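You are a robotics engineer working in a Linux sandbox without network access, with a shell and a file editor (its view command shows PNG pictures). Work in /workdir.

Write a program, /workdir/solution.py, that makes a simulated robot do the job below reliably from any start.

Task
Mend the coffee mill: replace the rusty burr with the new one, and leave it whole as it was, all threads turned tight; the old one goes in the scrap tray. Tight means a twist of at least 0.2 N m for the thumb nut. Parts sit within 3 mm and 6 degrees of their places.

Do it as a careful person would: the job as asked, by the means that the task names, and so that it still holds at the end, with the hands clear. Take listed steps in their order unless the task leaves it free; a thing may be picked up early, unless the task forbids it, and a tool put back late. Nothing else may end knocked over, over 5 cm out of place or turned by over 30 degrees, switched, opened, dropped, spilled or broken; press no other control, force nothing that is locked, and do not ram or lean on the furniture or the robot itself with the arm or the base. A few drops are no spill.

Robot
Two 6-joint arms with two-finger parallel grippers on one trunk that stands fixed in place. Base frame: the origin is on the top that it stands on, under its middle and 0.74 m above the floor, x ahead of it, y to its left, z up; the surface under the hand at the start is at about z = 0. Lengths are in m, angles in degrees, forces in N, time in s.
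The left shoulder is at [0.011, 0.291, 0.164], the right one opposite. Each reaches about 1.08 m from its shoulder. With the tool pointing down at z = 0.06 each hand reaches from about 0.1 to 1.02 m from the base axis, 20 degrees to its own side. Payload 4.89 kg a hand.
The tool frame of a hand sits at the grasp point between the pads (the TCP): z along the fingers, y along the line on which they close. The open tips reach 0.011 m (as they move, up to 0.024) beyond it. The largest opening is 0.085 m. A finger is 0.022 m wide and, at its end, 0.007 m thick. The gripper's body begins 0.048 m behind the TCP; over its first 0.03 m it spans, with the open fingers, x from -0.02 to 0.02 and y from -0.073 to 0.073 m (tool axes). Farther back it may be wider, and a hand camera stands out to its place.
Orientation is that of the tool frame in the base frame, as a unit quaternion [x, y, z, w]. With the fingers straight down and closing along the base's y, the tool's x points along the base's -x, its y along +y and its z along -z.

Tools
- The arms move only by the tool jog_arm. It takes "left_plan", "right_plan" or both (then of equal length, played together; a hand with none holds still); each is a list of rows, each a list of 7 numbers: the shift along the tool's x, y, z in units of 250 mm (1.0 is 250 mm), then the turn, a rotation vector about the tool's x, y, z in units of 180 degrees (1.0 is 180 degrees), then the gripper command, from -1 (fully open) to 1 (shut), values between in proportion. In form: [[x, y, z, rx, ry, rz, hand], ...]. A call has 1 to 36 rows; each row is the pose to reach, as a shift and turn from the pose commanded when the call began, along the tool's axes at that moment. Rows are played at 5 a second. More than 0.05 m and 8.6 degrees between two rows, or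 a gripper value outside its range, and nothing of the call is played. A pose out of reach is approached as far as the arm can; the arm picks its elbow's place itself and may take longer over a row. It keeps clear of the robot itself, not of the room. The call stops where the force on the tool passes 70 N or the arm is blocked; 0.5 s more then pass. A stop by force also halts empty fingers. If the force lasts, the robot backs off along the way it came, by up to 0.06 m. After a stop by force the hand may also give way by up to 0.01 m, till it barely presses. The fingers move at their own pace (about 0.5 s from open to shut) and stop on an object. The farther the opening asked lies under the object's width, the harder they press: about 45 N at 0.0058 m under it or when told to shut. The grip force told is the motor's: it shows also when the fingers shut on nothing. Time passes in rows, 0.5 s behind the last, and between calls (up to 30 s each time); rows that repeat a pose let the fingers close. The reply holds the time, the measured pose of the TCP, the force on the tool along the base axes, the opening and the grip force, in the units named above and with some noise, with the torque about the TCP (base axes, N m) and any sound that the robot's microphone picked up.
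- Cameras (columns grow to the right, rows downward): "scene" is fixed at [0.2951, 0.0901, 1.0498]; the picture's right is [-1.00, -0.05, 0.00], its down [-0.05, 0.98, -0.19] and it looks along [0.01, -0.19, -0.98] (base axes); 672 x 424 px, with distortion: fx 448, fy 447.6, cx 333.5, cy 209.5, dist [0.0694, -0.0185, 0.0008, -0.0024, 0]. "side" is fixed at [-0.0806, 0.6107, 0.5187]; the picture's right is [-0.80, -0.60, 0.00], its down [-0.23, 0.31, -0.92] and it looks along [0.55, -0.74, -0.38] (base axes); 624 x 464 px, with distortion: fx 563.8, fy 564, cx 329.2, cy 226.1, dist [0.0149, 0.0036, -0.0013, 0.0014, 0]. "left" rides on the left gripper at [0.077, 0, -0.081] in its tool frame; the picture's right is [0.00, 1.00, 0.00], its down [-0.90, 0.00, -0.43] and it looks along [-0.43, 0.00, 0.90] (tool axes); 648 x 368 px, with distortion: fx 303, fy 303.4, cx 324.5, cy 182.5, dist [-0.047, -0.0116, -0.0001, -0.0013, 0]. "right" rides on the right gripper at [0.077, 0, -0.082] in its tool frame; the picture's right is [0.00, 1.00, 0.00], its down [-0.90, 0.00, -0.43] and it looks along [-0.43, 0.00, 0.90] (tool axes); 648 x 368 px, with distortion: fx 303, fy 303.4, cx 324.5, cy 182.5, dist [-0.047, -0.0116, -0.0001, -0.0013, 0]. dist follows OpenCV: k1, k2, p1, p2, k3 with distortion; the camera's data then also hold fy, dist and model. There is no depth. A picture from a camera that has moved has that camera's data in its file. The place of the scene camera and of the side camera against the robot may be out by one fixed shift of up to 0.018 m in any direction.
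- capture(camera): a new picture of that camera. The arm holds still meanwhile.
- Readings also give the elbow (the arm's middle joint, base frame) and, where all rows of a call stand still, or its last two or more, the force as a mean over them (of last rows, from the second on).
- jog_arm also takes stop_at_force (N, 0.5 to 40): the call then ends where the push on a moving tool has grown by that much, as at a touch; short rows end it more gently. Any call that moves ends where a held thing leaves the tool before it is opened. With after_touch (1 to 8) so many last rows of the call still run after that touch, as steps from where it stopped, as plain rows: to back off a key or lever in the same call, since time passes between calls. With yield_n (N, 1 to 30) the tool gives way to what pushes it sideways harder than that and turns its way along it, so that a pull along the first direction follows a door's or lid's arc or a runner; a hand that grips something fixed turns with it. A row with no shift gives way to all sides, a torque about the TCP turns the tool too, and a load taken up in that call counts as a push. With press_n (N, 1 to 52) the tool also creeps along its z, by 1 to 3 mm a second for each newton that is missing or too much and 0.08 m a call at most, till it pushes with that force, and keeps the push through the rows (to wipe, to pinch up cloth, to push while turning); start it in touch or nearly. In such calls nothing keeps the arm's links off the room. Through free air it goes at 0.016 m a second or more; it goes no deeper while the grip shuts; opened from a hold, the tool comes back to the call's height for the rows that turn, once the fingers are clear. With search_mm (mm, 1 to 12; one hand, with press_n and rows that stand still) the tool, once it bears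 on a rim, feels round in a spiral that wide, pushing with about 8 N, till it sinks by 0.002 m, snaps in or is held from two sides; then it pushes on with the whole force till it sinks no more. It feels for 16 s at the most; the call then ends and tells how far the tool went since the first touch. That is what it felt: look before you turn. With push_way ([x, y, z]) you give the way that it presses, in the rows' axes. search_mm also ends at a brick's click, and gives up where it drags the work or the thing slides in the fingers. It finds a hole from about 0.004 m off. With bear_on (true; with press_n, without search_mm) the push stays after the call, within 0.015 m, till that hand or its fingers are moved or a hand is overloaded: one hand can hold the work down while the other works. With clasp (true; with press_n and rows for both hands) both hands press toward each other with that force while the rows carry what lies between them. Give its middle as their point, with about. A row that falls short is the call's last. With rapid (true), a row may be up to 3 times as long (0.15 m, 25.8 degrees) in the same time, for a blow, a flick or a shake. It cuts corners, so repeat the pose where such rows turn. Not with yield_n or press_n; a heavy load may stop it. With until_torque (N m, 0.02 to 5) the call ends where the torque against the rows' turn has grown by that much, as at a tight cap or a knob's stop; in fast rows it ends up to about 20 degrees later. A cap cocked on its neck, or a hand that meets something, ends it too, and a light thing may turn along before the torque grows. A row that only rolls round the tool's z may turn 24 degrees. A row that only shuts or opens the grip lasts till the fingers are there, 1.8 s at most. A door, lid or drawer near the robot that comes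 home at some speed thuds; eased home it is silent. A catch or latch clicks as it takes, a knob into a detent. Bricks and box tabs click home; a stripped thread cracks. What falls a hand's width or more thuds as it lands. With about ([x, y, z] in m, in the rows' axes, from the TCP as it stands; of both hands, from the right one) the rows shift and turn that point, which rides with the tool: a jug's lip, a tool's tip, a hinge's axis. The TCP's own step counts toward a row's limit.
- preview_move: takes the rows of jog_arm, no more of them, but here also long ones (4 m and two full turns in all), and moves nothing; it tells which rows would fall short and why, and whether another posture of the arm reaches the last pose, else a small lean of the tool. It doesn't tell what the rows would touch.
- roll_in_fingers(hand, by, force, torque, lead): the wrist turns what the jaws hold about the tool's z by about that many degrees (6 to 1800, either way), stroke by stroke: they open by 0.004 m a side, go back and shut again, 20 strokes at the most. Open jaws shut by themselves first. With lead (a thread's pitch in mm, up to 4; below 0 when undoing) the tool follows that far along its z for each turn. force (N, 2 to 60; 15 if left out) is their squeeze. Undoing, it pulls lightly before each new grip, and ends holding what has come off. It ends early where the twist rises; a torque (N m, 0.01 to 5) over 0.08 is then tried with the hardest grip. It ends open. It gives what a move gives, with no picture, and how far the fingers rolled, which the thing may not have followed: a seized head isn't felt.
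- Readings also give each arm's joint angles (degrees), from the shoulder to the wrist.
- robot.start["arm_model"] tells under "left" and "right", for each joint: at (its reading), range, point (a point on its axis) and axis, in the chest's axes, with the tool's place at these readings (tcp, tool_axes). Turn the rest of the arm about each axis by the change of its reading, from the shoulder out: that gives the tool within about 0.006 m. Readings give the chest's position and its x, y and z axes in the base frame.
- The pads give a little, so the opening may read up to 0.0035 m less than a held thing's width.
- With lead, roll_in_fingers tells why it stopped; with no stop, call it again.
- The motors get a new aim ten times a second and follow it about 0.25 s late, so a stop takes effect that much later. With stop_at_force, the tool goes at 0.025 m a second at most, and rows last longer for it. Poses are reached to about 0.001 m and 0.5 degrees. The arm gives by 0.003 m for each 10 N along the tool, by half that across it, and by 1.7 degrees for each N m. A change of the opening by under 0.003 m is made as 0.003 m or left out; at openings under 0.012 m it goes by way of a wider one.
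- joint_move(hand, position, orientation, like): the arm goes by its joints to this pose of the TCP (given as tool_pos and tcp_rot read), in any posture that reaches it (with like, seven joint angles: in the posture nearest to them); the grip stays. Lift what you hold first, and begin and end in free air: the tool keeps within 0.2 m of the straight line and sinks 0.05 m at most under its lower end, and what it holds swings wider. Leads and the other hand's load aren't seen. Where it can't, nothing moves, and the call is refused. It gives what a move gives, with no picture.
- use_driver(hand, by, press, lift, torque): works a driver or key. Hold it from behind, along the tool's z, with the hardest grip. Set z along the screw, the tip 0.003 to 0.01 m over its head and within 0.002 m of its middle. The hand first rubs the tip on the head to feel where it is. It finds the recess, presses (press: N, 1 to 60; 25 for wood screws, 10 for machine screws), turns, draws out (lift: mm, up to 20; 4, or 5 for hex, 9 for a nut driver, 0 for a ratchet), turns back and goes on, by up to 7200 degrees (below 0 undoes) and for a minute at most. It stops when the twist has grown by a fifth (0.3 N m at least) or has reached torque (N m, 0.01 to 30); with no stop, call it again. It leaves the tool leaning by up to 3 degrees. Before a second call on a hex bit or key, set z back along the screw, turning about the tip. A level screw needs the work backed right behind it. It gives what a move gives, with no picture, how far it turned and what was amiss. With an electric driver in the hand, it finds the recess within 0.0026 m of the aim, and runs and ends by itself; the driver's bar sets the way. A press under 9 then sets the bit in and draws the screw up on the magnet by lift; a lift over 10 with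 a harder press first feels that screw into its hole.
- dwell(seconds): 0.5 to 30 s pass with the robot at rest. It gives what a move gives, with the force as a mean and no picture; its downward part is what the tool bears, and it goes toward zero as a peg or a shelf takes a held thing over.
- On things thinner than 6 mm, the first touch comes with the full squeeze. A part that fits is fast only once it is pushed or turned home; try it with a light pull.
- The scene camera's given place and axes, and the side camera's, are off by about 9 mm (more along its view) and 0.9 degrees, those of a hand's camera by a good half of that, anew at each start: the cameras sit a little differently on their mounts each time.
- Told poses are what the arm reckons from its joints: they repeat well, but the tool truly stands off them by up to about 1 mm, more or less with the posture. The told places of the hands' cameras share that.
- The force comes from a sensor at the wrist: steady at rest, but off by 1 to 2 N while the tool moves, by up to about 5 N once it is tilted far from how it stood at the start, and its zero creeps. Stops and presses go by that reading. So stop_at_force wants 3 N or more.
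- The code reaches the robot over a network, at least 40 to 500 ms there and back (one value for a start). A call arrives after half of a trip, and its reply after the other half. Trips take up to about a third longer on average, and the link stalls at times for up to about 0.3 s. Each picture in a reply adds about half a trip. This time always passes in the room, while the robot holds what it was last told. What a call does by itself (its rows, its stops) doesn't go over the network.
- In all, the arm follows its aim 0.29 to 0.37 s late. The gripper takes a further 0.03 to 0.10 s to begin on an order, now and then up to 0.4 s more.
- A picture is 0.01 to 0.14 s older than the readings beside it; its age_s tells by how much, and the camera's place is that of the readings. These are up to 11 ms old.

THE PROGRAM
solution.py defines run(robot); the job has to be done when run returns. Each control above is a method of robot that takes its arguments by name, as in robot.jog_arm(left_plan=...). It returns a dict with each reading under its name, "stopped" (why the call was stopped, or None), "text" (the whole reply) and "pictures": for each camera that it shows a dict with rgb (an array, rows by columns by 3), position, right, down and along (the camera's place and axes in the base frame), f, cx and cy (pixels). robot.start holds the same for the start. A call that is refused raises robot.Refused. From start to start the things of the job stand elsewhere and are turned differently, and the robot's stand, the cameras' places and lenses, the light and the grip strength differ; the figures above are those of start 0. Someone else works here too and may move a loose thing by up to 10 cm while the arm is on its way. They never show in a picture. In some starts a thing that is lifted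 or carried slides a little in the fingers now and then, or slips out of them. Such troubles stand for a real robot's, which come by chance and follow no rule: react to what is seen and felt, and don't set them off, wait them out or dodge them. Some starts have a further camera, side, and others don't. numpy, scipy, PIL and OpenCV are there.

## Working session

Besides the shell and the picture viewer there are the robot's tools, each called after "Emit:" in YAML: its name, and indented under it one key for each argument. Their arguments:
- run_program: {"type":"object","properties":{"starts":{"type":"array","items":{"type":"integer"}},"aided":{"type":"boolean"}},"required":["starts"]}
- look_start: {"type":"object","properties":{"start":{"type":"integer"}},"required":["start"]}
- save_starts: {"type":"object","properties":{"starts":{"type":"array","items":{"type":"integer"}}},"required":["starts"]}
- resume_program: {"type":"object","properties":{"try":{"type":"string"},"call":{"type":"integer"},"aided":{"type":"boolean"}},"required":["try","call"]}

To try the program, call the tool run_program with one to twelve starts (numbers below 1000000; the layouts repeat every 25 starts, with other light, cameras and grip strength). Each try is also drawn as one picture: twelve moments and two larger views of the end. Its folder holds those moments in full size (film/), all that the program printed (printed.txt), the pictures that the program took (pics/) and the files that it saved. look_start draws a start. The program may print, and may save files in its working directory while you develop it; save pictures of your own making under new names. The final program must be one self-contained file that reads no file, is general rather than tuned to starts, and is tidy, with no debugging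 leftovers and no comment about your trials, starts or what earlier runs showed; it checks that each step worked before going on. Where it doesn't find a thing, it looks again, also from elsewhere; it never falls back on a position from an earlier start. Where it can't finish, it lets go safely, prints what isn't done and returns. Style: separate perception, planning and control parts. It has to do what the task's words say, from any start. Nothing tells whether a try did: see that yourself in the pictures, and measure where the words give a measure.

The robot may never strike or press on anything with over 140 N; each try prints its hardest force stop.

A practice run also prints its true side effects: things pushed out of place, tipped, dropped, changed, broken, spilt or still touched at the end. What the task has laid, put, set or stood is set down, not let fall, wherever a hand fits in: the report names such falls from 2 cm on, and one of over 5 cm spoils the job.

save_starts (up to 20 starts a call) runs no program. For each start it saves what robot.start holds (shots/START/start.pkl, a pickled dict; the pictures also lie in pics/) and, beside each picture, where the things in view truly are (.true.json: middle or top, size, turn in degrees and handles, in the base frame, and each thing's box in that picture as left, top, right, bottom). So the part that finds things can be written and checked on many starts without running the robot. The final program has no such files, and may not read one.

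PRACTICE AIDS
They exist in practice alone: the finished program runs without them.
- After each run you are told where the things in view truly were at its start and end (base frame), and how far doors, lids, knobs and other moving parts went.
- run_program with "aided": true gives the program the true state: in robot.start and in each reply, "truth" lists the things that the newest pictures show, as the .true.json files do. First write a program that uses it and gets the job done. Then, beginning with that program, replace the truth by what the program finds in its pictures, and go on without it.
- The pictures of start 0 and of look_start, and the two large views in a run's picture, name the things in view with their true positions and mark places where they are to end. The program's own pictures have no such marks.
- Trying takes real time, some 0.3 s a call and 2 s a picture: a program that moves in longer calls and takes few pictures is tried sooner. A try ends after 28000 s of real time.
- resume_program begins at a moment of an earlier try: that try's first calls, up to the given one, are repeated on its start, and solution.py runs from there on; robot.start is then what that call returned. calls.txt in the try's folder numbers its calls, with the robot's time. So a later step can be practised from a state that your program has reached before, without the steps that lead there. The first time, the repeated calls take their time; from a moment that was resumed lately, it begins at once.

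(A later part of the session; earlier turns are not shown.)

```bash
cd /workdir && cat src/b_perception.py
```

```text
# ======================================================================================
# Perception
# ======================================================================================

# The mix of red, green and blue that is higher on a material than beside it; zeros for
# a material whose look depends on what it mirrors.
CONTRAST = {"brass": (0.2, 1.0, -1.2), "red": (1.0, -1.6, 0.0), "wood": (0.0, -1.0, 0.0),
            "knob": (0.0, -1.0, 0.0), "black": (-1.0, 0.0, 0.0), "rust": (0.0, 0.0, 0.0),
            "steel": (0.0, 0.0, 0.0), "paper": (0.0, 0.0, 1.0), "hole": (0.0, 0.0, 0.0)}


def camera_pose(picture):
    axes = np.stack([picture["right"], picture["down"], picture["along"]], axis=1)
    return Pose(picture["position"], Rotation.from_matrix(axes).as_matrix())


def ramp(values, low, high):
    return np.clip((values - low) / (high - low), 0, 1)


def sample(image, pixels):
    """The image's values at pixels, an array of any shape that ends in (column, row)."""
    flat = pixels.reshape(-1, pixels.shape[-2], 2).astype(np.float32)
    values = cv2.remap(image, flat, None, cv2.INTER_LINEAR, borderMode=cv2.BORDER_CONSTANT)
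    return values.reshape(pixels.shape[:-1] + image.shape[2:])


class View:
    """A hand camera's picture, with its colours scaled so that the table reads (1, 1, 1)."""

    def __init__(self, picture, tool, mount, opening):
        self.picture, self.tool, self.mount = picture, tool, mount
        self.load = {}
        self.fingers = finger_model(opening)
        rgb = cv2.GaussianBlur(picture["rgb"].astype(np.float32), (0, 0), 0.9) + 1
        self.colour = rgb / self.table_colour(rgb)
        self.slopes = [cv2.Sobel(self.colour, -1, dx, 1 - dx, scale=0.125) for dx in (1, 0)]

    @staticmethod
    def table_colour(rgb):
        pixels = rgb[::4, ::4].reshape(-1, 3)
        r, g, b = pixels.T
        beige = (g > 0.78 * r) & (b > 0.52 * g) & (b < 0.94 * g) & (g > 55)
        return np.median(pixels[beige] if beige.sum() > 200 else pixels, axis=0)

    @property
    def camera(self):
        return self.tool @ self.mount

    def project(self, points, camera=None):
        """Pixels of points in the base frame; far off the picture for points behind the lens."""
        local = (camera or self.camera).inverse().apply(points)
        x, y = np.moveaxis(local[..., :2] / np.maximum(local[..., 2:], 1e-3), -1, 0)
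        k1, k2, p1, p2, k3 = self.picture.get("dist", [0] * 5)
        rr = np.minimum(x * x + y * y, 2.2)
        radial = 1 + rr * (k1 + rr * (k2 + rr * k3))
        cx, cy = np.clip(x, -2, 2), np.clip(y, -2, 2)
        u = x * radial + 2 * p1 * cx * cy + p2 * (rr + 2 * cx * cx)
        v = y * radial + 2 * p2 * cx * cy + p1 * (rr + 2 * cy * cy)
        f = self.picture["f"]
        return np.stack([f * u + self.picture["cx"],
                         self.picture.get("fy", f) * v + self.picture["cy"]], axis=-1)

    def frames(self, points, margin=3):
        pixels = self.project(points)
        rows, columns = self.colour.shape[:2]
        return np.all((pixels > margin) & (pixels < [columns - 1 - margin, rows - 1 - margin]), -1)

    def sees(self, points, scene, margin=0.002):
        """Which points are in the picture and hidden neither by the fingers nor by the scene."""
        seen = self.frames(points)
        for thing, pose in [(self.fingers, self.tool), *scene.items()]:
            back = pose.inverse()
            eye = back.apply(self.camera.p)
            for solid in thing.solids:
                seen[seen] = solid.entry(eye, back.apply(points[seen]), margin) > 1
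        return seen

    def shades(self):
        """For each kind of colour, how well each pixel matches it, from 0 to 1."""
        r, g, b = np.moveaxis(self.colour, -1, 0)
        red, blue = r / g, b / g
        return {"brass": ramp(blue, 0.68, 0.48) * ramp(red, 2.0, 1.7) * ramp(g, 0.12, 0.25),
                "wood": (ramp(red, 1.15, 1.35) * ramp(red, 2.7, 2.2) * ramp(g, 0.75, 0.55)
                         * ramp(blue, 0.3, 0.45) * ramp(r, 0.08, 0.16)),
                "red": ramp(red, 2.0, 2.6) * ramp(r, 0.2, 0.35) * ramp(blue, 0.7, 0.9),
                "rust": ramp(red, 1.4, 1.8) * ramp(blue, 0.95, 0.8) * ramp(r, 0.1, 0.2),
                "black": ramp(r, 0.45, 0.3) * ramp(r - g, 0.1, 0.05),
                "dark": ramp(g, 0.8, 0.3),
                "grey": ramp(b / r, 0.98, 1.12) * ramp(g, 0.2, 0.35),
                "table": (ramp(np.abs(red - 1.02), 0.25, 0.12) * ramp(b / r, 0.68, 0.8)
                          * ramp(b / r, 1.13, 1.03) * ramp(g, 0.3, 0.5))}

    def clear_pixels(self, scene):
        """A mask of the pixels that show neither the fingers nor a thing of the scene."""
        mask = np.ones(self.colour.shape[:2], np.float32)
        for thing, pose in [(self.fingers, self.tool), *scene.items()]:
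            for solid in thing.solids:
                points = pose.apply(np.vstack([solid.corners, solid.points]))
                points = points[self.camera.inverse().apply(points)[:, 2] > 0.02]
                if len(points) > 2:
                    hull = cv2.convexHull(self.project(points).astype(np.int32))
                    cv2.fillConvexPoly(mask, hull, 0)
        return mask

    def edge_strength(self, pixels, normals, contrast):
        """How strongly the picture changes across each edge point, at several places for each."""
        dx, dy = (sample(slope, pixels) for slope in self.slopes)
        nx, ny = normals[:, None, :1], normals[:, None, 1:]
        across, along = dx * nx + dy * ny, dx * ny - dy * nx
        mix = contrast[:, None, :]
        known = contrast.any(axis=1)[:, None]
        rise = np.where(known, -np.sum(across * mix, -1), 0.7 * np.linalg.norm(across, axis=-1))
        skew = np.where(known, np.sum(along * mix, -1), 0.7 * np.linalg.norm(along, axis=-1))
        return np.maximum(rise, 0) ** 3 / (rise ** 2 + 4 * skew ** 2 + 1e-9)


class Outline:
    """The edge points of one thing that a view should show, given the scene around it."""

    def __init__(self, view, thing, scene):
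        self.view, self.thing = view, thing
        pose = scene[thing]
        eye = pose.inverse().apply(view.camera.p)
        groups = [(solid.material, False, *solid.outline(eye)) for solid in thing.solids]
        for material, radius, z in thing.marks:
            ring = circle(radius, z + 1e-4, 32)
            groups.append((material, True, ring, unit(np.cross(UP, ring))))
        materials, is_mark = (np.array([g[k] for g in groups for _ in g[2]]) for k in (0, 1))
        points, tangents = (np.vstack([g[k] for g in groups]) for k in (2, 3))
        outward = unit(np.cross(points - eye, tangents)) * ~is_mark[:, None]
        beside = pose.apply(points + 0.0007 * outward)
        keep = view.sees(beside, {})
        for other, other_pose in scene.items():
            back = other_pose.inverse()
            for solid in other.solids:
                depth = solid.entry(back.apply(view.camera.p), back.apply(beside[keep]), 0.0)
                alike = (materials[keep] == solid.material) & ~is_mark[keep]
                keep[keep] = np.where(alike, np.isinf(depth), depth > 0.995)
        self.points, self.tangents = points[keep], tangents[keep]
        self.contrast = np.array([CONTRAST[m] for m in materials[keep]]).reshape(-1, 3)

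    def trace(self, pose, camera=None):
        """The points' pixels and the outward normals there."""
        pixels = self.view.project(pose.apply(self.points), camera)
        ahead = self.view.project(pose.apply(self.points + 1e-4 * self.tangents), camera)
        return pixels, unit(ahead - pixels) @ [[0, 1], [-1, 0]]

    def match(self, pose, reach):
        """The picture's edges within reach pixels: their pixels, normals and sureness (0 to 1)."""
        pixels, normals = self.trace(pose)
        steps = np.arange(-reach - 1, reach + 1.1, 0.5)
        strength = self.view.edge_strength(pixels[:, None] + steps[:, None] * normals[:, None],
                                           normals, self.contrast)
        before, here, after = strength[:, :-2], strength[:, 1:-1], strength[:, 2:]
        peaks = here * (here >= before) * (here >= after)
        best = np.argmax(peaks * np.exp(-0.5 * (steps[1:-1] / reach) ** 2), axis=1)
        a, b, c, peak = (v[np.arange(len(best)), best] for v in (before, here, after, peaks))
        offset = steps[best + 1] + np.clip(0.25 * (c - a) / (2 * b - a - c + 1e-9), -0.25, 0.25)
        return pixels + offset[:, None] * normals, normals, ramp(peak, 0.008, 0.04)

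    def agreement(self, pose, shifts):
        """For each shift of the pose, how many points lie on an edge of the picture."""
        if not len(self.points):
            return np.zeros(len(shifts))
        pixels = self.view.project(pose.apply(self.points)[:, None] + shifts)
        strength = self.view.edge_strength(pixels, self.trace(pose)[1], self.contrast)
        return np.tanh(strength / 0.06).sum(axis=0)


@dataclass
class Fit:
    values: np.ndarray
    poses: dict
    found: dict         # per thing, the number of edge points that lie on an edge of the picture
    expected: dict      # per thing, the number of edge points in view

    def support(self, *things):
        things = things or self.poses
        return sum(self.found[t] for t in things) / max(sum(self.expected[t] for t in things), 25)


def fit_edges(views, arrange, spread, scene=None, reach=5.0, remount=None):
    """Adjust some values until the outlines of the things lie on the edges of the pictures.

    arrange(values) gives the things' poses and remount(values), if given, the camera's place
    on the tool. The values begin at 0, and spread says how far from that each may well be.
    """
    spread = np.array(spread, float)
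    values = np.zeros(len(spread))

    def misses(trial):
        poses, mount = arrange(trial), remount(trial) if remount else None
        return np.concatenate([[]] + [
            np.sum((o.view.project(poses[o.thing].apply(o.points), mount and o.view.tool @ mount)
                    - edges) * normals, axis=1) for o, (edges, normals, _) in zip(outlines, matches)])

    for stage, radius in enumerate(np.geomspace(reach, 1.5, 6)):
        poses = arrange(values)
        if stage % 3 == 0:
            outlines = [Outline(view, thing, {**(scene or {}), **poses})
                        for view in views for thing in poses]
            outlines = [o for o in outlines if len(o.points)]
        matches = [o.match(poses[o.thing], radius) for o in outlines]
        sure = np.concatenate([[]] + [m[2] for m in matches])
        miss = misses(values)
        slopes = np.stack([(misses(values + 0.01 * step) - miss) / 0.01
                           for step in np.diag(spread)], axis=1)
        change = np.zeros(len(spread))
        for _ in range(3):
            weights = 0.3 * sure / (1 + ((miss + slopes @ change) / (0.4 * radius)) ** 2)
            change = np.linalg.solve(slopes.T * weights @ slopes + np.eye(len(spread)),
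                                     -slopes.T @ (weights * miss) - values / spread)
        values = values + change * spread
        for view in views if remount else ():
            view.mount = remount(values)
    hits = sure * (np.abs(misses(values)) < 1.3)
    poses = arrange(values)
    found, expected = dict.fromkeys(poses, 0.0), dict.fromkeys(poses, 0)
    for o, part in zip(outlines, np.split(hits, np.cumsum([len(o.points) for o in outlines]))):
        found[o.thing] += part.sum()
        expected[o.thing] += len(part)
    return Fit(values, poses, found, expected)


def moved(poses, x, y, z=0.0, yaw=0.0):
    """The poses after one shift and one turn about the first of them."""
    first = next(iter(poses.values())).p
    move = standing(first[0] + x, first[1] + y, yaw, z) @ standing(-first[0], -first[1])
    return {thing: move @ pose for thing, pose in poses.items()}


def settle(views, poses, scene, reach=0.008, yaws=(0.0,), heights=(0.0,)):
    """Fit things that stand together, from a guess that is good to within reach.

    yaws and heights are the changes of the guess's turn and height to try.
    """
    first, place = next(iter(poses.items()))
    step = min(np.linalg.norm(v.camera.p - place.p) / v.picture["f"] for v in views) * 1.6
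    steps = np.arange(-np.ceil(reach / step), np.ceil(reach / step) + 1) * step
    shifts = np.array([(x, y, 0) for x in steps for y in steps])
    options = []
    for z, yaw in itertools.product(heights, yaws):
        turned = moved(poses, 0, 0, z, yaw)
        outlines = [Outline(v, thing, {**scene, **turned}) for v in views for thing in turned]
        scores = sum(o.agreement(turned[o.thing], shifts) for o in outlines)
        count = sum(len(o.points) for o in outlines)
        options.append((scores.max() / (count + 20), *shifts[scores.argmax(), :2], z, yaw))
    guess = moved(poses, *max(options)[1:])
    spread = (0.005, 0.005, 0.005 if len(heights) > 1 else 1e-6, 1e-3 if first.is_round else 5.0)
    return fit_edges(views, lambda values: moved(guess, *values), spread, scene)


def band(inner, outer, z):
    return np.vstack([circle(radius, z, 48) for radius in np.linspace(inner, outer, 5)])


def strip(x, ys, z):
    return np.vstack([np.linspace((x, s * ys[0], z), (x, s * ys[1], z), 40) for s in (-1, 1)])


# What each thing looks like from above: (shade, whether it is wanted there, level points).
PATTERNS = {
    BOX: [("wood", True, band(0.047, 0.058, 0.084)), ("table", False, band(0.0, 0.058, 0.084)),
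          ("grey", False, band(0.02, 0.058, 0.084)), ("wood", False, band(0.10, 0.11, 0.05))],
    COVER: [("brass", True, band(0.02, 0.04, 0.011)), ("brass", False, band(0.052, 0.06, 0.009))],
    HOPPER: [("black", True, band(0.024, 0.04, 0.05)), ("black", False, band(0.055, 0.065, 0.04))],
    CRANK: [("wood", True, band(0.0, 0.009, 0.028) + (KNOB_X, 0, 0)),
            ("wood", False, band(0.022, 0.028, 0.025) + (KNOB_X, 0, 0)),
            ("grey", True, np.linspace((-0.01, 0, 0.006), (0.06, 0, 0.006), 30)),
            ("dark", True, band(0.0, 0.002, 0.014))],
    NUT: [("brass", True, band(0.0, 0.011, 0.012)), ("brass", False, band(0.022, 0.028, 0.012))],
    NEW_BURR: [("dark", True, band(0.0, 0.002, 0.028)), ("grey", True, band(0.006, 0.009, 0.028)),
               ("grey", False, band(0.018, 0.03, 0.015)), ("table", True, band(0.028, 0.04, 0.01))],
    OLD_BURR: [("rust", True, band(0.007, 0.014, 0.02)), ("rust", False, band(0.027, 0.033, 0.012))],
    TRAY: [("red", True, band(0.0, 0.05, 0.02)), ("red", False, band(0.09, 0.1, 0.02))],
    LEAFLET: [("grey", True, strip(-0.092, (0, 0.205), 0.008)),
              ("table", False, strip(-0.063, (0, 0.205), 0.06)),
              ("table", True, strip(-0.112, (0, 0.205), 0.0)),
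              ("table", True, strip(-0.092, (0.22, 0.25), 0.008))],
}


class TableMap:
    """Views laid over a grid on the table, to look for a thing by its pattern of colours."""

    def __init__(self, views, scene, cell):
        self.cell = cell
        self.grid = np.stack(np.meshgrid(np.arange(-0.1, 0.9, cell), np.arange(-0.7, 0.7, cell),
                                         [0.0]), axis=-1)[:, :, 0]
        self.views = [(view, view.shades(), view.clear_pixels(scene)) for view in views]

    def layer(self, shade, z):
        """At height z over each cell: the sum of a shade over the views, and their number."""
        return sum(sample(np.dstack([shades[shade] * clear, clear]), view.project(self.grid + z * UP))
                   for view, shades, clear in self.views)

    def mean_over(self, layer, points):
        cells = np.round(points[:, :2] / self.cell).astype(int)
        half = np.abs(cells).max(axis=0)
        kernel = np.zeros(2 * half[::-1] + 1, np.float32)
        np.add.at(kernel, tuple((cells + half).T[::-1]), 1 / len(cells))
        return np.moveaxis(cv2.filter2D(layer, -1, kernel, borderType=cv2.BORDER_CONSTANT), -1, 0)

    def candidates(self, pattern, yaws, count=4):
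        """The best places for a pattern, each as its score and a pose."""
        layers = [self.layer(shade, points[0, 2]) for shade, _, points in pattern]
        best, best_yaw = np.zeros((2, *self.grid.shape[:2]))
        for yaw in yaws:
            score = 1.0
            for layer, (_, wanted, points) in zip(layers, pattern):
                total, seen = self.mean_over(layer, points @ turn(z=yaw).T)
                share = (total + (0.0 if wanted else 0.05)) / (seen + 0.1)
                score = score * np.clip(share if wanted else 1 - share, 0, 1)
            best_yaw[score > best] = yaw
            best = np.maximum(best, score)
        peaks = np.argwhere((best > 0.06) & (best == ndimage.maximum_filter(best, 15)))
        peaks = sorted(map(tuple, peaks), key=lambda cell: -best[cell])[:count]
        return [(best[cell], standing(*self.grid[cell][:2], best_yaw[cell])) for cell in peaks]


def search(views, group, scene):
    """Look anywhere on the table for things that stand together; give their fit, or None.

    group holds their poses relative to the first one, and scene what else is known.
    """
    first = next(iter(group))
    pattern = list(PATTERNS[first])
    if first is BOX and COVER in group:
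        pattern += [(shade, wanted, points + COVER.seat * UP)
                    for shade, wanted, points in PATTERNS[COVER]]
    coarse = {CRANK: range(0, 360, 6), LEAFLET: range(-60, 61, 3)}.get(first, (0,))
    fine = {BOX: range(-45, 45, 9), TRAY: range(-90, 90, 10)}.get(first, (0,))
    cell = 0.002 if first in (NEW_BURR, OLD_BURR, NUT, CRANK) else 0.005
    masks = {thing: pose for thing, pose in scene.items() if thing is not TRAY}
    best, best_merit = None, 0.0
    for score, pose in TableMap(views, masks, cell).candidates(pattern, coarse):
        if score > best_merit:
            poses = {thing: pose @ place for thing, place in group.items()}
            fit = settle(views, poses, scene, 3 * cell, fine)
            fit.score = score
            if fit.support() > 0.3 and score * fit.support() > best_merit:
                best, best_merit = fit, score * fit.support()
    return best


class Observer:
    """Keeps the poses of the things up to date from the views it is given."""

    SURE, LIKELY = 0.7, 0.4

    def __init__(self):
        self.world = {}
        self.stack = list(STACK)

    def company(self, thing):
        """The things that go wherever this one goes, the one that bears them first."""
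        return [BOX, *self.stack] if thing is BOX or thing in self.stack else [thing]

    def around(self, views, things):
        return {t: pose for t, pose in {**self.world, **views[-1].load}.items() if t not in things}

    def find(self, views, thing):
        """Look for a thing where it was, then anywhere; tell whether it was found."""
        company = self.company(thing)
        lead = company[0]
        before = {t: self.world.get(t, Pose(t.seat * UP * (t is not lead))) for t in company}
        rigid = {t: pose for t, pose in before.items() if t is lead or t is not CRANK}
        fits = [settle(views, rigid, self.around(views, rigid))] if lead in self.world else []
        if not fits or fits[0].support() < self.SURE:
            group = {t: before[lead].inverse() @ pose for t, pose in rigid.items()}
            fits.append(search(views, group, self.around(views, company)))
        fit = max(filter(None, fits), key=Fit.support, default=None)
        if not fit or fit.support() < self.LIKELY:
            return False
        yaw = wrap(fit.poses[lead].yaw - before[lead].yaw, lead.symmetry)
        self.world.update(moved(before, *(fit.poses[lead].p - before[lead].p), yaw))
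        return True

    def refresh(self, view, but=()):
        """Follow whatever else is in plain view."""
        for thing, pose in list(self.world.items()):
            if thing not in but and thing not in self.stack:
                top = pose.apply(thing.corners * [1, 1, 0] + thing.corners.mean(axis=0) * UP)
                if view.sees(top, self.around([view], self.company(thing))).mean() > 0.8:
                    self.find([view], thing)

    def find_crank_on_shaft(self, views):
        """Measure which way the crank points; without the nut it droops on the shaft."""
        droop = 0.0 if NUT in self.stack else CRANK_DROOP
        seated = self.world[BOX] @ Pose((CRANK.seat + 0.0002 * droop) * UP, turn(y=droop))
        fit = settle(views, {CRANK: seated}, self.around(views, [CRANK]), 0.003, range(0, 360, 4))
        knob = fit.poses[CRANK].apply([KNOB_X, 0, 0]) - seated.p
        yaw = np.degrees(np.arctan2(knob[1], knob[0])) - seated.yaw
        if fit.support() > 0.3:
            self.world.update(moved({CRANK: seated}, 0, 0, 0, yaw))
        return fit.support() > 0.3

    def sight_mill(self, view):
        """The mill as a camera sees it whose place on the tool is not known well; or None."""
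        body = {t: self.world[t] for t in (BOX, HOPPER, COVER, NUT)}
        fit = settle([view], body, {}, 0.025, heights=np.linspace(-0.016, 0.016, 5))
        return fit.poses[BOX] if fit.support() > 0.5 else None

    def calibrate(self, views, sightings):
        """The camera's true place on the tool, from views of the whole mill; or None."""
        mount = views[0].mount
        rows = [np.hstack([np.eye(3)[:, :2], -view.camera.R]) for view in views]
        rows.append(np.hstack([np.zeros((3, 2)), 0.1 * np.eye(3)]))
        x, y, *shift = np.linalg.lstsq(np.vstack(rows), np.ravel([a.p for a in sightings] + [0 * UP]),
                                       rcond=None)[0]
        mill = {t: standing(x, y, sightings[-1].yaw, t.seat) for t in (BOX, *self.stack)}
        self.world.update(mill)
        for view in views:
            view.mount = mount @ Pose(shift)
        if not self.find_crank_on_shaft(views[:2]):
            return None

        def arrange(values):
            crank = moved({CRANK: self.world[CRANK]}, 0, 0, 0, values[3])
            return moved({**mill, **crank}, values[0], values[1], 0, values[2])

        fit = fit_edges(views, arrange, [0.005, 0.005, 3, 3, 0.005, 0.005, 0.005, 0.4, 0.4, 0.4],
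                        remount=lambda values: mount @ Pose(shift + values[4:7], turn(*values[7:])))
        self.world.update(fit.poses)
        return views[0].mount if fit.support(BOX, COVER) > 0.75 else None

    def find_load(self, view):
        """The pose of the held part in the tool's frame, or None if it does not show."""
        (thing, pose), = view.load.items()
        hold, pads = view.tool.inverse() @ pose, Pose(0.017 * UP)

        def fit_from(x, z, tilt):
            def arrange(v):
                slip = Pose(v[:3] + (x, 0, z), turn(v[3], v[4] + tilt, v[5]))
                return {thing: view.tool @ pads @ slip @ pads.inverse() @ hold}
            return fit_edges([view], arrange, (0.002, 0.0005, 0.002, 0.5, 4, 1), self.world, 8.0)

        fit = fit_from(0, 0, 0)
        if fit.support() < self.SURE:
            starts = itertools.product((-0.004, 0, 0.004), (0, 0.005), (-10, 0, 10))
            fit = max([fit] + [fit_from(*start) for start in starts], key=Fit.support)
        return view.tool.inverse() @ fit.poses[thing] if fit.support() > self.LIKELY else None
```

```bash
cd /workdir && cat src/c_planning.py src/d_control.py
```

```text
# ======================================================================================
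# Planning
# ======================================================================================

def ball_row(a, b, radius, count):
    """Balls (x, y, z, radius) along the line from a to b; a and b may be rows of points."""
    a, b = np.asarray(a, float)[..., None, :], np.asarray(b, float)[..., None, :]
    centres = a + (b - a) * np.linspace(0, 1, count)[:, None]
    return np.concatenate([centres, np.full(centres.shape[:-1] + (1,), radius)], axis=-1)


MAST = np.vstack([ball_row((0, 0, 0.02), (0, 0, 0.08), 0.055, 3),
                  ball_row((0.05, 0, 0.11), (-0.12, 0, 0.11), 0.035, 6),
                  ball_row((0, 0, 0.11), (-0.165, 0, 0.77), 0.03, 20),
                  ball_row((-0.11, -0.06, 0.89), (-0.11, 0.06, 0.89), 0.07, 3)])


def hand_balls(opening):
    """Balls in the tool's frame that cover the fingers, the gripper and its camera."""
    tip, half = tip_reach(opening), opening / 2
    balls = [(0, 0, -0.072, 0.026), (0, 0, -0.110, 0.042), (0, 0, -0.145, 0.042),
             (0.085, 0, -0.095, 0.032), (0.06, 0, -0.13, 0.025)]
    for s in (-1, 1):
        balls += [(0, s * (half + 0.003), tip - 0.011, 0.011),
                  (0, s * (half + 0.007), tip - 0.028, 0.013),
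                  (0, s * (half + 0.020), tip - 0.052, 0.018),
                  (0, s * 0.028, -0.070, 0.024), (0, s * 0.055, -0.068, 0.020)]
    return np.array(balls)


class Kinematics:
    """One arm in its elbow-up posture: joint angles and link places for poses of the tool."""

    UPPER_ARM, FOREARM, WRIST_LINK, HAND = 0.425, 0.392, 0.100, 0.242
    SHOULDER_OFFSET, WRIST_OFFSET = 0.138, 0.134

    def __init__(self, start, side):
        model = start["arm_model"][side]
        self.base = np.array(start["chest position"]) + model["point"][0]
        self.inward = 1.0 if side == "right" else -1.0
        self.limits = np.delete(np.array(model["range"]), 2, axis=0)

    def solve(self, poses):
        """Joint angles (nan where out of reach) and balls that cover the links, per pose."""
        p, R = np.array([a.p for a in poses]), np.array([a.R for a in poses])
        x, z = R[:, :, 0], R[:, :, 2]
        wrist = p - self.HAND * z
        d = wrist - self.base
        with np.errstate(invalid="ignore"):
            heading = (np.arctan2(d[:, 1], d[:, 0])
                       - np.arcsin(self.inward * self.WRIST_OFFSET / np.hypot(d[:, 0], d[:, 1])))
            ahead = np.stack([np.cos(heading), np.sin(heading), 0 * heading], 1)
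            left = np.cross(UP, ahead)
            link = unit(np.cross(z, left))
            knuckle = wrist - self.WRIST_LINK * link
            out, high = np.sum((knuckle - self.base) * ahead, 1), knuckle[:, 2] - self.base[2]
            bend = np.arccos((out ** 2 + high ** 2 - self.UPPER_ARM ** 2 - self.FOREARM ** 2)
                             / (2 * self.UPPER_ARM * self.FOREARM))
            bend[np.sum(d * ahead, 1) < 0.09] = np.nan
            flex = np.arccos(self.inward * np.sum(z * left, 1))
        lift = np.arctan2(out, high) - np.arctan2(self.FOREARM * np.sin(bend),
                                                  self.UPPER_ARM + self.FOREARM * np.cos(bend))
        dip = np.arctan2(-link[:, 2], np.sum(link * ahead, 1))
        roll = self.inward * np.arctan2(np.sum(np.cross(x, link) * z, 1), -np.sum(x * link, 1))
        joints = np.degrees(np.stack([self.inward * heading, lift, bend, lift + bend - dip,
                                      flex, roll], 1))
        side = self.inward * left
        base = self.base + 0 * side
        elbow = base + self.UPPER_ARM * (np.sin(lift)[:, None] * ahead + np.cos(lift)[:, None] * UP)
        offset = self.SHOULDER_OFFSET * side
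        cuff = knuckle - self.WRIST_OFFSET * side
        balls = np.concatenate([
            ball_row(base * [1, 1, 0], base, 0.072, 4),
            ball_row(base, base + offset, 0.068, 4),
            ball_row(base + offset, elbow + offset, 0.055, 10),
            ball_row(elbow + offset, elbow, 0.068, 4),
            ball_row(elbow, cuff, 0.046, 10),
            ball_row(cuff - 0.015 * side, knuckle, 0.046, 4),
            ball_row(knuckle - 0.02 * link, wrist, 0.046, 4),
            ball_row(wrist - 0.02 * z, wrist + 0.07 * z, 0.046, 3)], axis=1)
        return joints, balls

    def slack(self, joints):
        """Degrees left to the nearest joint limit or to a stretched elbow or wrist."""
        low, high = self.limits.T.copy()
        low[2], low[4], high[4] = 20.0, 15.0, 165.0
        return np.nan_to_num(np.minimum(joints - low, high - joints).min(axis=1), nan=-1.0)

    def fold(self, pose):
        """The way from an upright pose to one over the base, with the shoulder off the work."""
        heading, roll = self.inward * self.solve([pose])[0][0, [0, 5]]
        now = np.array([*(turn(z=-heading) @ (pose.p - self.base)), heading, roll])
        end = np.array([0.14, self.inward * self.WRIST_OFFSET, 0.46, self.inward * 72.0, 0.0])
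        count = int(np.ceil(np.linalg.norm((end - now) / [0.035, 0.035, 0.035, 5.0, 4.0]))) + 2
        return [Pose(self.base + turn(z=s[3]) @ s[:3], tool_axes(s[3] - s[4]))
                for s in np.linspace(now, end, count + 1)[1:]]


def split_axes(R):
    """The tool's yaw and the lean (a rotation vector about its own x and y) that remains."""
    yaw = Pose(R=R @ FINGERS_DOWN).yaw
    return yaw, rotation_vector(tool_axes(yaw).T @ R)


def line(start, goal, step=0.04, winding=0):
    """Poses from just after start to goal; winding adds whole turns about the vertical."""
    (yaw0, lean0), (yaw1, lean1) = split_axes(start.R), split_axes(goal.R)
    swing = wrap(yaw1 - yaw0) + 360.0 * winding
    angle = np.hypot(swing, np.linalg.norm(lean1 - lean0))
    count = max(1, int(np.ceil(max(np.linalg.norm(goal.p - start.p) / step, angle / 7.5))))
    return [Pose(start.p + s * (goal.p - start.p),
                 tool_axes(yaw0 + s * swing) @ turn(*(lean0 + s * (lean1 - lean0))))
            for s in np.arange(1, count + 1) / count]


@dataclass(eq=False)
class Grip:
    """A way to hold a thing: the tool's pose in the thing's frame and the openings."""
    tool: Pose
    width: float
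    opening: float


def upright_grips(tip_height, width, opening, yaws=range(0, 360, 15)):
    place = UP * (tip_height + tip_reach(width))
    return [Grip(Pose(place, tool_axes(yaw)), width, opening) for yaw in yaws]


def leaning_grips(corner_height, width, opening, radii=(0.0,), lean=41.0):
    """Grips with the pads' lower corners, which keep the hand's body away from the shaft."""
    grips = []
    for yaw, radius in itertools.product(range(0, 360, 15), radii):
        R = tool_axes(yaw, lean)
        corner = R @ [-PAD_HALF_WIDTH, radius, tip_reach(width)]
        grips.append(Grip(Pose(UP * corner_height - corner, R), width, opening))
    return grips


BURR_GRIPS = leaning_grips(0.0015, 0.0365, 0.046)
UPRIGHT_BURR_GRIPS = upright_grips(0.002, 0.0365, 0.052)
GRIPS = {
    NUT: upright_grips(0.002, 0.027, 0.046),
    CRANK: upright_grips(0.002, 0.026, 0.046, yaws=(0, 180)),
    COVER: upright_grips(0.0205, 0.024, 0.044),
    HOPPER: leaning_grips(0.0388, 0.0053, 0.015, radii=(-0.0405, 0.0405)),
    OLD_BURR: BURR_GRIPS,
    NEW_BURR: BURR_GRIPS,
}


class Planner:
    """Chooses poses and routes that keep an arm and its load clear of everything known."""

    GOOD, LEAST = 0.025, 0.004

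    def __init__(self, start, world):
        self.world = world
        self.arms = {side: Kinematics(start, side) for side in ("left", "right")}
        self.hands = {}

    def body(self, side, poses, opening):
        joints, links = self.arms[side].solve(poses)
        balls = hand_balls(opening)
        hand = np.array([np.c_[pose.apply(balls[:, :3]), balls[:, 3]] for pose in poses])
        return joints, links, hand

    def robot_balls(self, hand):
        """The mast and the other arm."""
        other = next(h for h in self.hands.values() if h is not hand)
        _, links, fingers = self.body(other.side, [other.pose], other.opening)
        balls = np.vstack([MAST, links[0], fingers[0]])
        return balls[np.isfinite(balls).all(axis=1)]

    def distance(self, balls, ignore=()):
        """The distance of each ball from the nearest thing."""
        nearest = np.full(balls.shape[:-1], 0.2)
        for thing, pose in self.world.items():
            if thing in ignore:
                continue
            local = pose.inverse().apply(balls[..., :3])
            near = np.all((local > thing.corners.min(0) - 0.15)
                          & (local < thing.corners.max(0) + 0.15), axis=-1)
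            for solid in thing.solids:
                away = solid.distance(local[near]) - balls[near][:, 3]
                nearest[near] = np.minimum(nearest[near], away)
        return nearest

    def far_limit(self):
        """How far ahead the room is known to be free: the leaflet stands before the wall."""
        if LEAFLET not in self.world:
            return np.inf
        return self.world[LEAFLET].apply(LEAFLET.corners)[:, 0].max() + 0.03

    def check(self, hand, poses, opening, touching=()):
        """Clearance and joint angles at each pose.

        The fingers and the load may come up to the things named in touching.
        """
        def apart(a, b):
            between = np.linalg.norm(a[:, :, None, :3] - b[:, None, :, :3], axis=-1)
            return (between - a[:, :, None, 3] - b[:, None, :, 3]).min(axis=(1, 2))

        joints, links, gripper = self.body(hand.side, poses, opening)
        moving = np.concatenate([links[:, 5:], gripper], axis=1)
        rooms = [self.distance(links[:, 5:]).min(axis=1),
                 self.distance(gripper, touching).min(axis=1),
                 apart(moving, self.robot_balls(hand)[None]) - 0.008,
                 apart(moving[:, 31:], links[:, :18]) - 0.008,
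                 apart(gripper, links[:, 22:33]),
                 (moving[:, :-10, 2] - moving[:, :-10, 3]).min(axis=1),
                 (self.far_limit() - moving[..., 0] - moving[..., 3]).min(axis=1)]
        if hand.load:
            points = np.array([(pose @ hand.hold).apply(hand.load.corners[::3]) for pose in poses])
            load = np.concatenate([points, np.full(points.shape[:2] + (1,), 0.002)], axis=-1)
            rooms.append(self.distance(load, touching).min(axis=1))
        room = np.nan_to_num(np.min(rooms, axis=0), nan=-1.0)
        return np.where(self.arms[hand.side].slack(joints) > 1.0, room, -1.0), joints

    def rate(self, hand, poses, opening, touching=(), lift=0.0):
        """How well each pose can be taken and left straight upward: 1 at best, 0 if not at all."""
        room, slack = np.full(len(poses), np.inf), np.full(len(poses), np.inf)
        for height in np.linspace(0, lift, 1 + int(np.ceil(lift / 0.045))):
            there, joints = self.check(hand, [a.raised(height) for a in poses], opening, touching)
            room = np.minimum(room, there)
            slack = np.minimum(slack, self.arms[hand.side].slack(joints))
        return ramp(room, self.LEAST, 0.035) * ramp(slack, 0, 25)

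    def choose(self, hand, poses, merits, opening, lift=0.0):
        """The index of the best pose that has a clear way to lift above it, and that way."""
        joints = self.arms[hand.side].solve([hand.pose, *poses])[0]
        travel = np.nan_to_num(np.abs(joints[1:] - joints[0])).max(axis=1)
        for i in [i for i in np.argsort(travel / 800 - merits) if merits[i] > 0][:12]:
            path = self.route(hand, poses[i].raised(lift), opening)
            if path:
                return i, path
        raise NoWay(f"the {hand.side} arm has no clear way")

    def route(self, hand, goal, opening):
        """A clear way to goal, straight if that will do, else over the things; or None."""
        start, best, best_room = hand.pose, None, -1.0
        ends = self.check(hand, [start, goal], opening)[0]
        heights = [max(start.p[2], goal.p[2])]
        heights += [z for z in (0.27, 0.33, 0.41) if z > heights[0] + 0.02]
        ways = [(0.0, None)] + list(itertools.product((0.0, 0.08, 0.18), heights))
        outward = unit(((start.p + goal.p) / 2 - self.arms[hand.side].base) * [1, 1, 0] + [0.2, 0, 0])
        for (bow, height), winding in itertools.product(ways, (0, 1, -1)):
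            path = self.way(start, goal, height, bow * outward, winding)
            joints = self.arms[hand.side].solve([start] + path)[0]
            if not np.all(np.abs(np.diff(joints, axis=0)) < 60):
                continue
            room = self.check(hand, path, opening)[0]
            for end, end_room in zip((start, goal), ends):
                away = np.array([np.linalg.norm(a.p - end.p) for a in path])
                if 0 <= end_room + 0.01 < self.GOOD + 0.01:
                    room[(away < 0.06) & (room >= end_room - 0.001)] = self.GOOD
            if room.min() >= self.GOOD:
                return path
            if room.min() > best_room:
                best, best_room = path, room.min()
        return best if best_room >= self.LEAST else None

    @staticmethod
    def way(start, goal, height, bow, winding):
        """Up to a height, across on a line that bows out in its middle, and down."""
        if height is None:
            return line(start, goal, winding=winding)
        a, b = start.raised(height - start.p[2]), goal.raised(height - goal.p[2])
        across = line(a, b, 0.025 if bow.any() else 0.04, winding)
        across = [pose.shifted(bow * np.sin(np.pi * (i + 1) / len(across)))
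                  for i, pose in enumerate(across)]
        stations = [start, a] + across + [goal]
        return [pose for u, v in zip(stations, stations[1:]) for pose in line(u, v, 0.041)
                if not (np.allclose(u.p, v.p) and np.allclose(u.R, v.R))] or [goal]

    def free_spots(self, hand, thing):
        """Poses on the table for a part: with room around it, near the mill, handy for the arm."""
        feet = [pose.apply(t.corners)[:, :2] for t, pose in self.world.items()]
        feet += [arm.base[None, :2] for arm in self.arms.values()]
        table = cv2.convexHull(np.vstack(feet).astype(np.float32))
        mill, base = self.world[BOX], self.arms[hand.side].base
        yaws = (0,) if thing.is_round else range(0, 360, 45)
        spots = [standing(x, y, yaw) for x in np.arange(0.14, 0.56, 0.025)
                 for y in np.arange(-0.35, 0.36, 0.025) for yaw in yaws
                 if cv2.pointPolygonTest(table, (x, y), True) > 0]
        points = np.array([spot.apply(thing.corners[::5]) for spot in spots])
        room = self.distance(np.concatenate([points, 0 * points[..., :1]], axis=-1)).min(axis=1)
        reach = np.array([np.linalg.norm((spot.p - base)[:2]) for spot in spots])
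        cost = (np.array([gap(spot, mill) for spot in spots]) + 6 * np.maximum(0.06 - room, 0)
                + 2 * np.maximum(np.abs(reach - 0.5) - 0.12, 0)
                + 2 * np.maximum(0.16 - points[..., 0].min(axis=1), 0))
        if NEW_BURR in self.world:
            cost += [3 * max(0.2 - gap(spot, self.world[NEW_BURR]), 0) for spot in spots]
        return [spots[i] for i in np.argsort(cost) if room[i] > 0.025]



    def viewpoints(self, hand, point, height=0.36):
        """Poses from all sides whose camera looks at a point; a load stays level."""
        poses = []
        for yaw in range(0, 360, 20):
            R = turn(z=yaw) @ hand.pose.R if hand.load else tool_axes(yaw, 12)
            camera = Pose(height * UP, R) @ hand.mount
            aim = camera.p + camera.R[:, 2] * (point[2] - camera.p[2]) / camera.R[2, 2]
            poses.append(Pose(height * UP + point - aim, R))
        return poses
# ======================================================================================
# Control
# ======================================================================================

def grip_command(opening):
    return float(np.clip(1 - 2 * opening / MAX_OPENING, -1, 1))


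class Hand:
    """One arm with its gripper and camera. It keeps track of the pose last commanded."""

    ROLL_STEP = 23.6

    def __init__(self, robot, side):
        self.robot, self.side = robot, side
        self.reading = robot.start
        self.pose = self.measured
        self.asked = self.opening
        self.load = None
        self.grip = None
        self.hold = None
        picture = robot.start["pictures"].get(side) or self.picture()
        self.told_mount = self.mount = self.pose.inverse() @ camera_pose(picture)

    @property
    def measured(self):
        return Pose(self.reading[f"{self.side}_tool_pos"],
                    Rotation.from_quat(self.reading[f"{self.side}_tcp_rot"]).as_matrix())

    @property
    def opening(self):
        return float(np.clip(self.reading[f"{self.side}_gripper_width"], 0, MAX_OPENING))

    @property
    def force(self):
        return np.array(self.reading[f"{self.side}_wrist_force"], float)

    @property
    def twist(self):
        return float(self.reading[f"{self.side}_ft_torque"][2])

    @property
    def wrist_roll(self):
        """The last joint's angle, growing as the downward tool turns anticlockwise from above."""
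        angle = self.reading[f"{self.side}_joint angles"][-1]
        return angle if self.side == "left" else -angle

    def picture(self):
        return self.robot.capture(camera=self.side)["pictures"][self.side]

    def look(self):
        picture = self.picture()
        tool = camera_pose(picture) @ self.told_mount.inverse()
        view = View(picture, tool, self.mount, self.opening)
        if self.load:
            view.load = {self.load: tool @ self.hold}
        return view

    def jog(self, rows, **options):
        """Play rows of (shift, rotation vector, opening); tell whether the call was stopped."""
        plan = [[float(v) for v in (*np.divide(shift, 0.25), *np.divide(angles, 180.0),
                                    grip_command(opening))] for shift, angles, opening in rows]
        self.reading = self.robot.jog_arm(**{f"{self.side}_plan": plan}, **options)
        shift, angles, self.asked = rows[-1]
        aim, now = self.pose @ Pose(shift, turn(*angles)), self.measured
        miss = aim.inverse() @ now
        miss_angles = rotation_vector(miss.R)
        stopped = bool(self.reading["stopped"])
        if (stopped or "press_n" in options or "out of reach" in self.reading["text"]
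                or np.linalg.norm(miss.p) > 0.012 or np.linalg.norm(miss_angles) > 5):
            self.pose = now
        elif len(rows) > 2 and plan[-1] == plan[-3] and np.linalg.norm(shift) > 0.004:
            self.pose = aim @ Pose(0.4 * miss.p, turn(*(0.4 * miss_angles)))
        else:
            self.pose = aim
        return stopped

    def follow(self, poses, opening=None, rest=2, **options):
        """Go through the poses and rest on the last; tell whether the move was stopped."""
        opening = self.asked if opening is None else opening
        poses = list(poses) + [poses[-1]] * rest
        while poses:
            rows, origin = [], self.pose.inverse()
            while poses and len(rows) < 36:
                step = origin @ poses[0]
                angles = rotation_vector(step.R)
                if rows and np.linalg.norm(angles) > 170:
                    break
                rows.append((step.p, angles, opening))
                goal = poses.pop(0)
            if self.jog(rows, **options) or np.linalg.norm(goal.p - self.pose.p) > 0.004:
                return True
        return False

    def slide(self, goal, step=0.02, force=None, rest=0):
        """Go straight to goal, or until the push grows by force; tell whether it was stopped."""
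        options = {"stop_at_force": force} if force else {}
        return self.follow(line(self.pose, goal, step), rest=rest, **options)

    def set_opening(self, opening):
        self.jog([((0, 0, 0), (0, 0, 0), opening)])

    def stand_still(self):
        self.jog([((0, 0, 0), (0, 0, 0), self.asked)] * 2)

    def roll(self, angle, opening, place=None, step=ROLL_STEP, **options):
        """Set the fingers, then roll about the tool's z while the TCP goes to place."""
        count = max(1, int(np.ceil(abs(angle) / step)))
        shift = np.zeros(3) if place is None else self.pose.inverse().apply(place)
        first = 0 if opening != self.asked else 1
        return self.jog([(shift * k / count, (0, 0, angle * k / count), opening)
                         for k in range(first, count + 1)], **options)

    def feel_for_hole(self):
        """Spiral about with a light downward push until the load sinks."""
        way = [float(v) for v in self.pose.R.T @ -UP]
        self.jog([((0, 0, 0), (0, 0, 0), self.asked)] * 3, press_n=4, search_mm=4, push_way=way)
```

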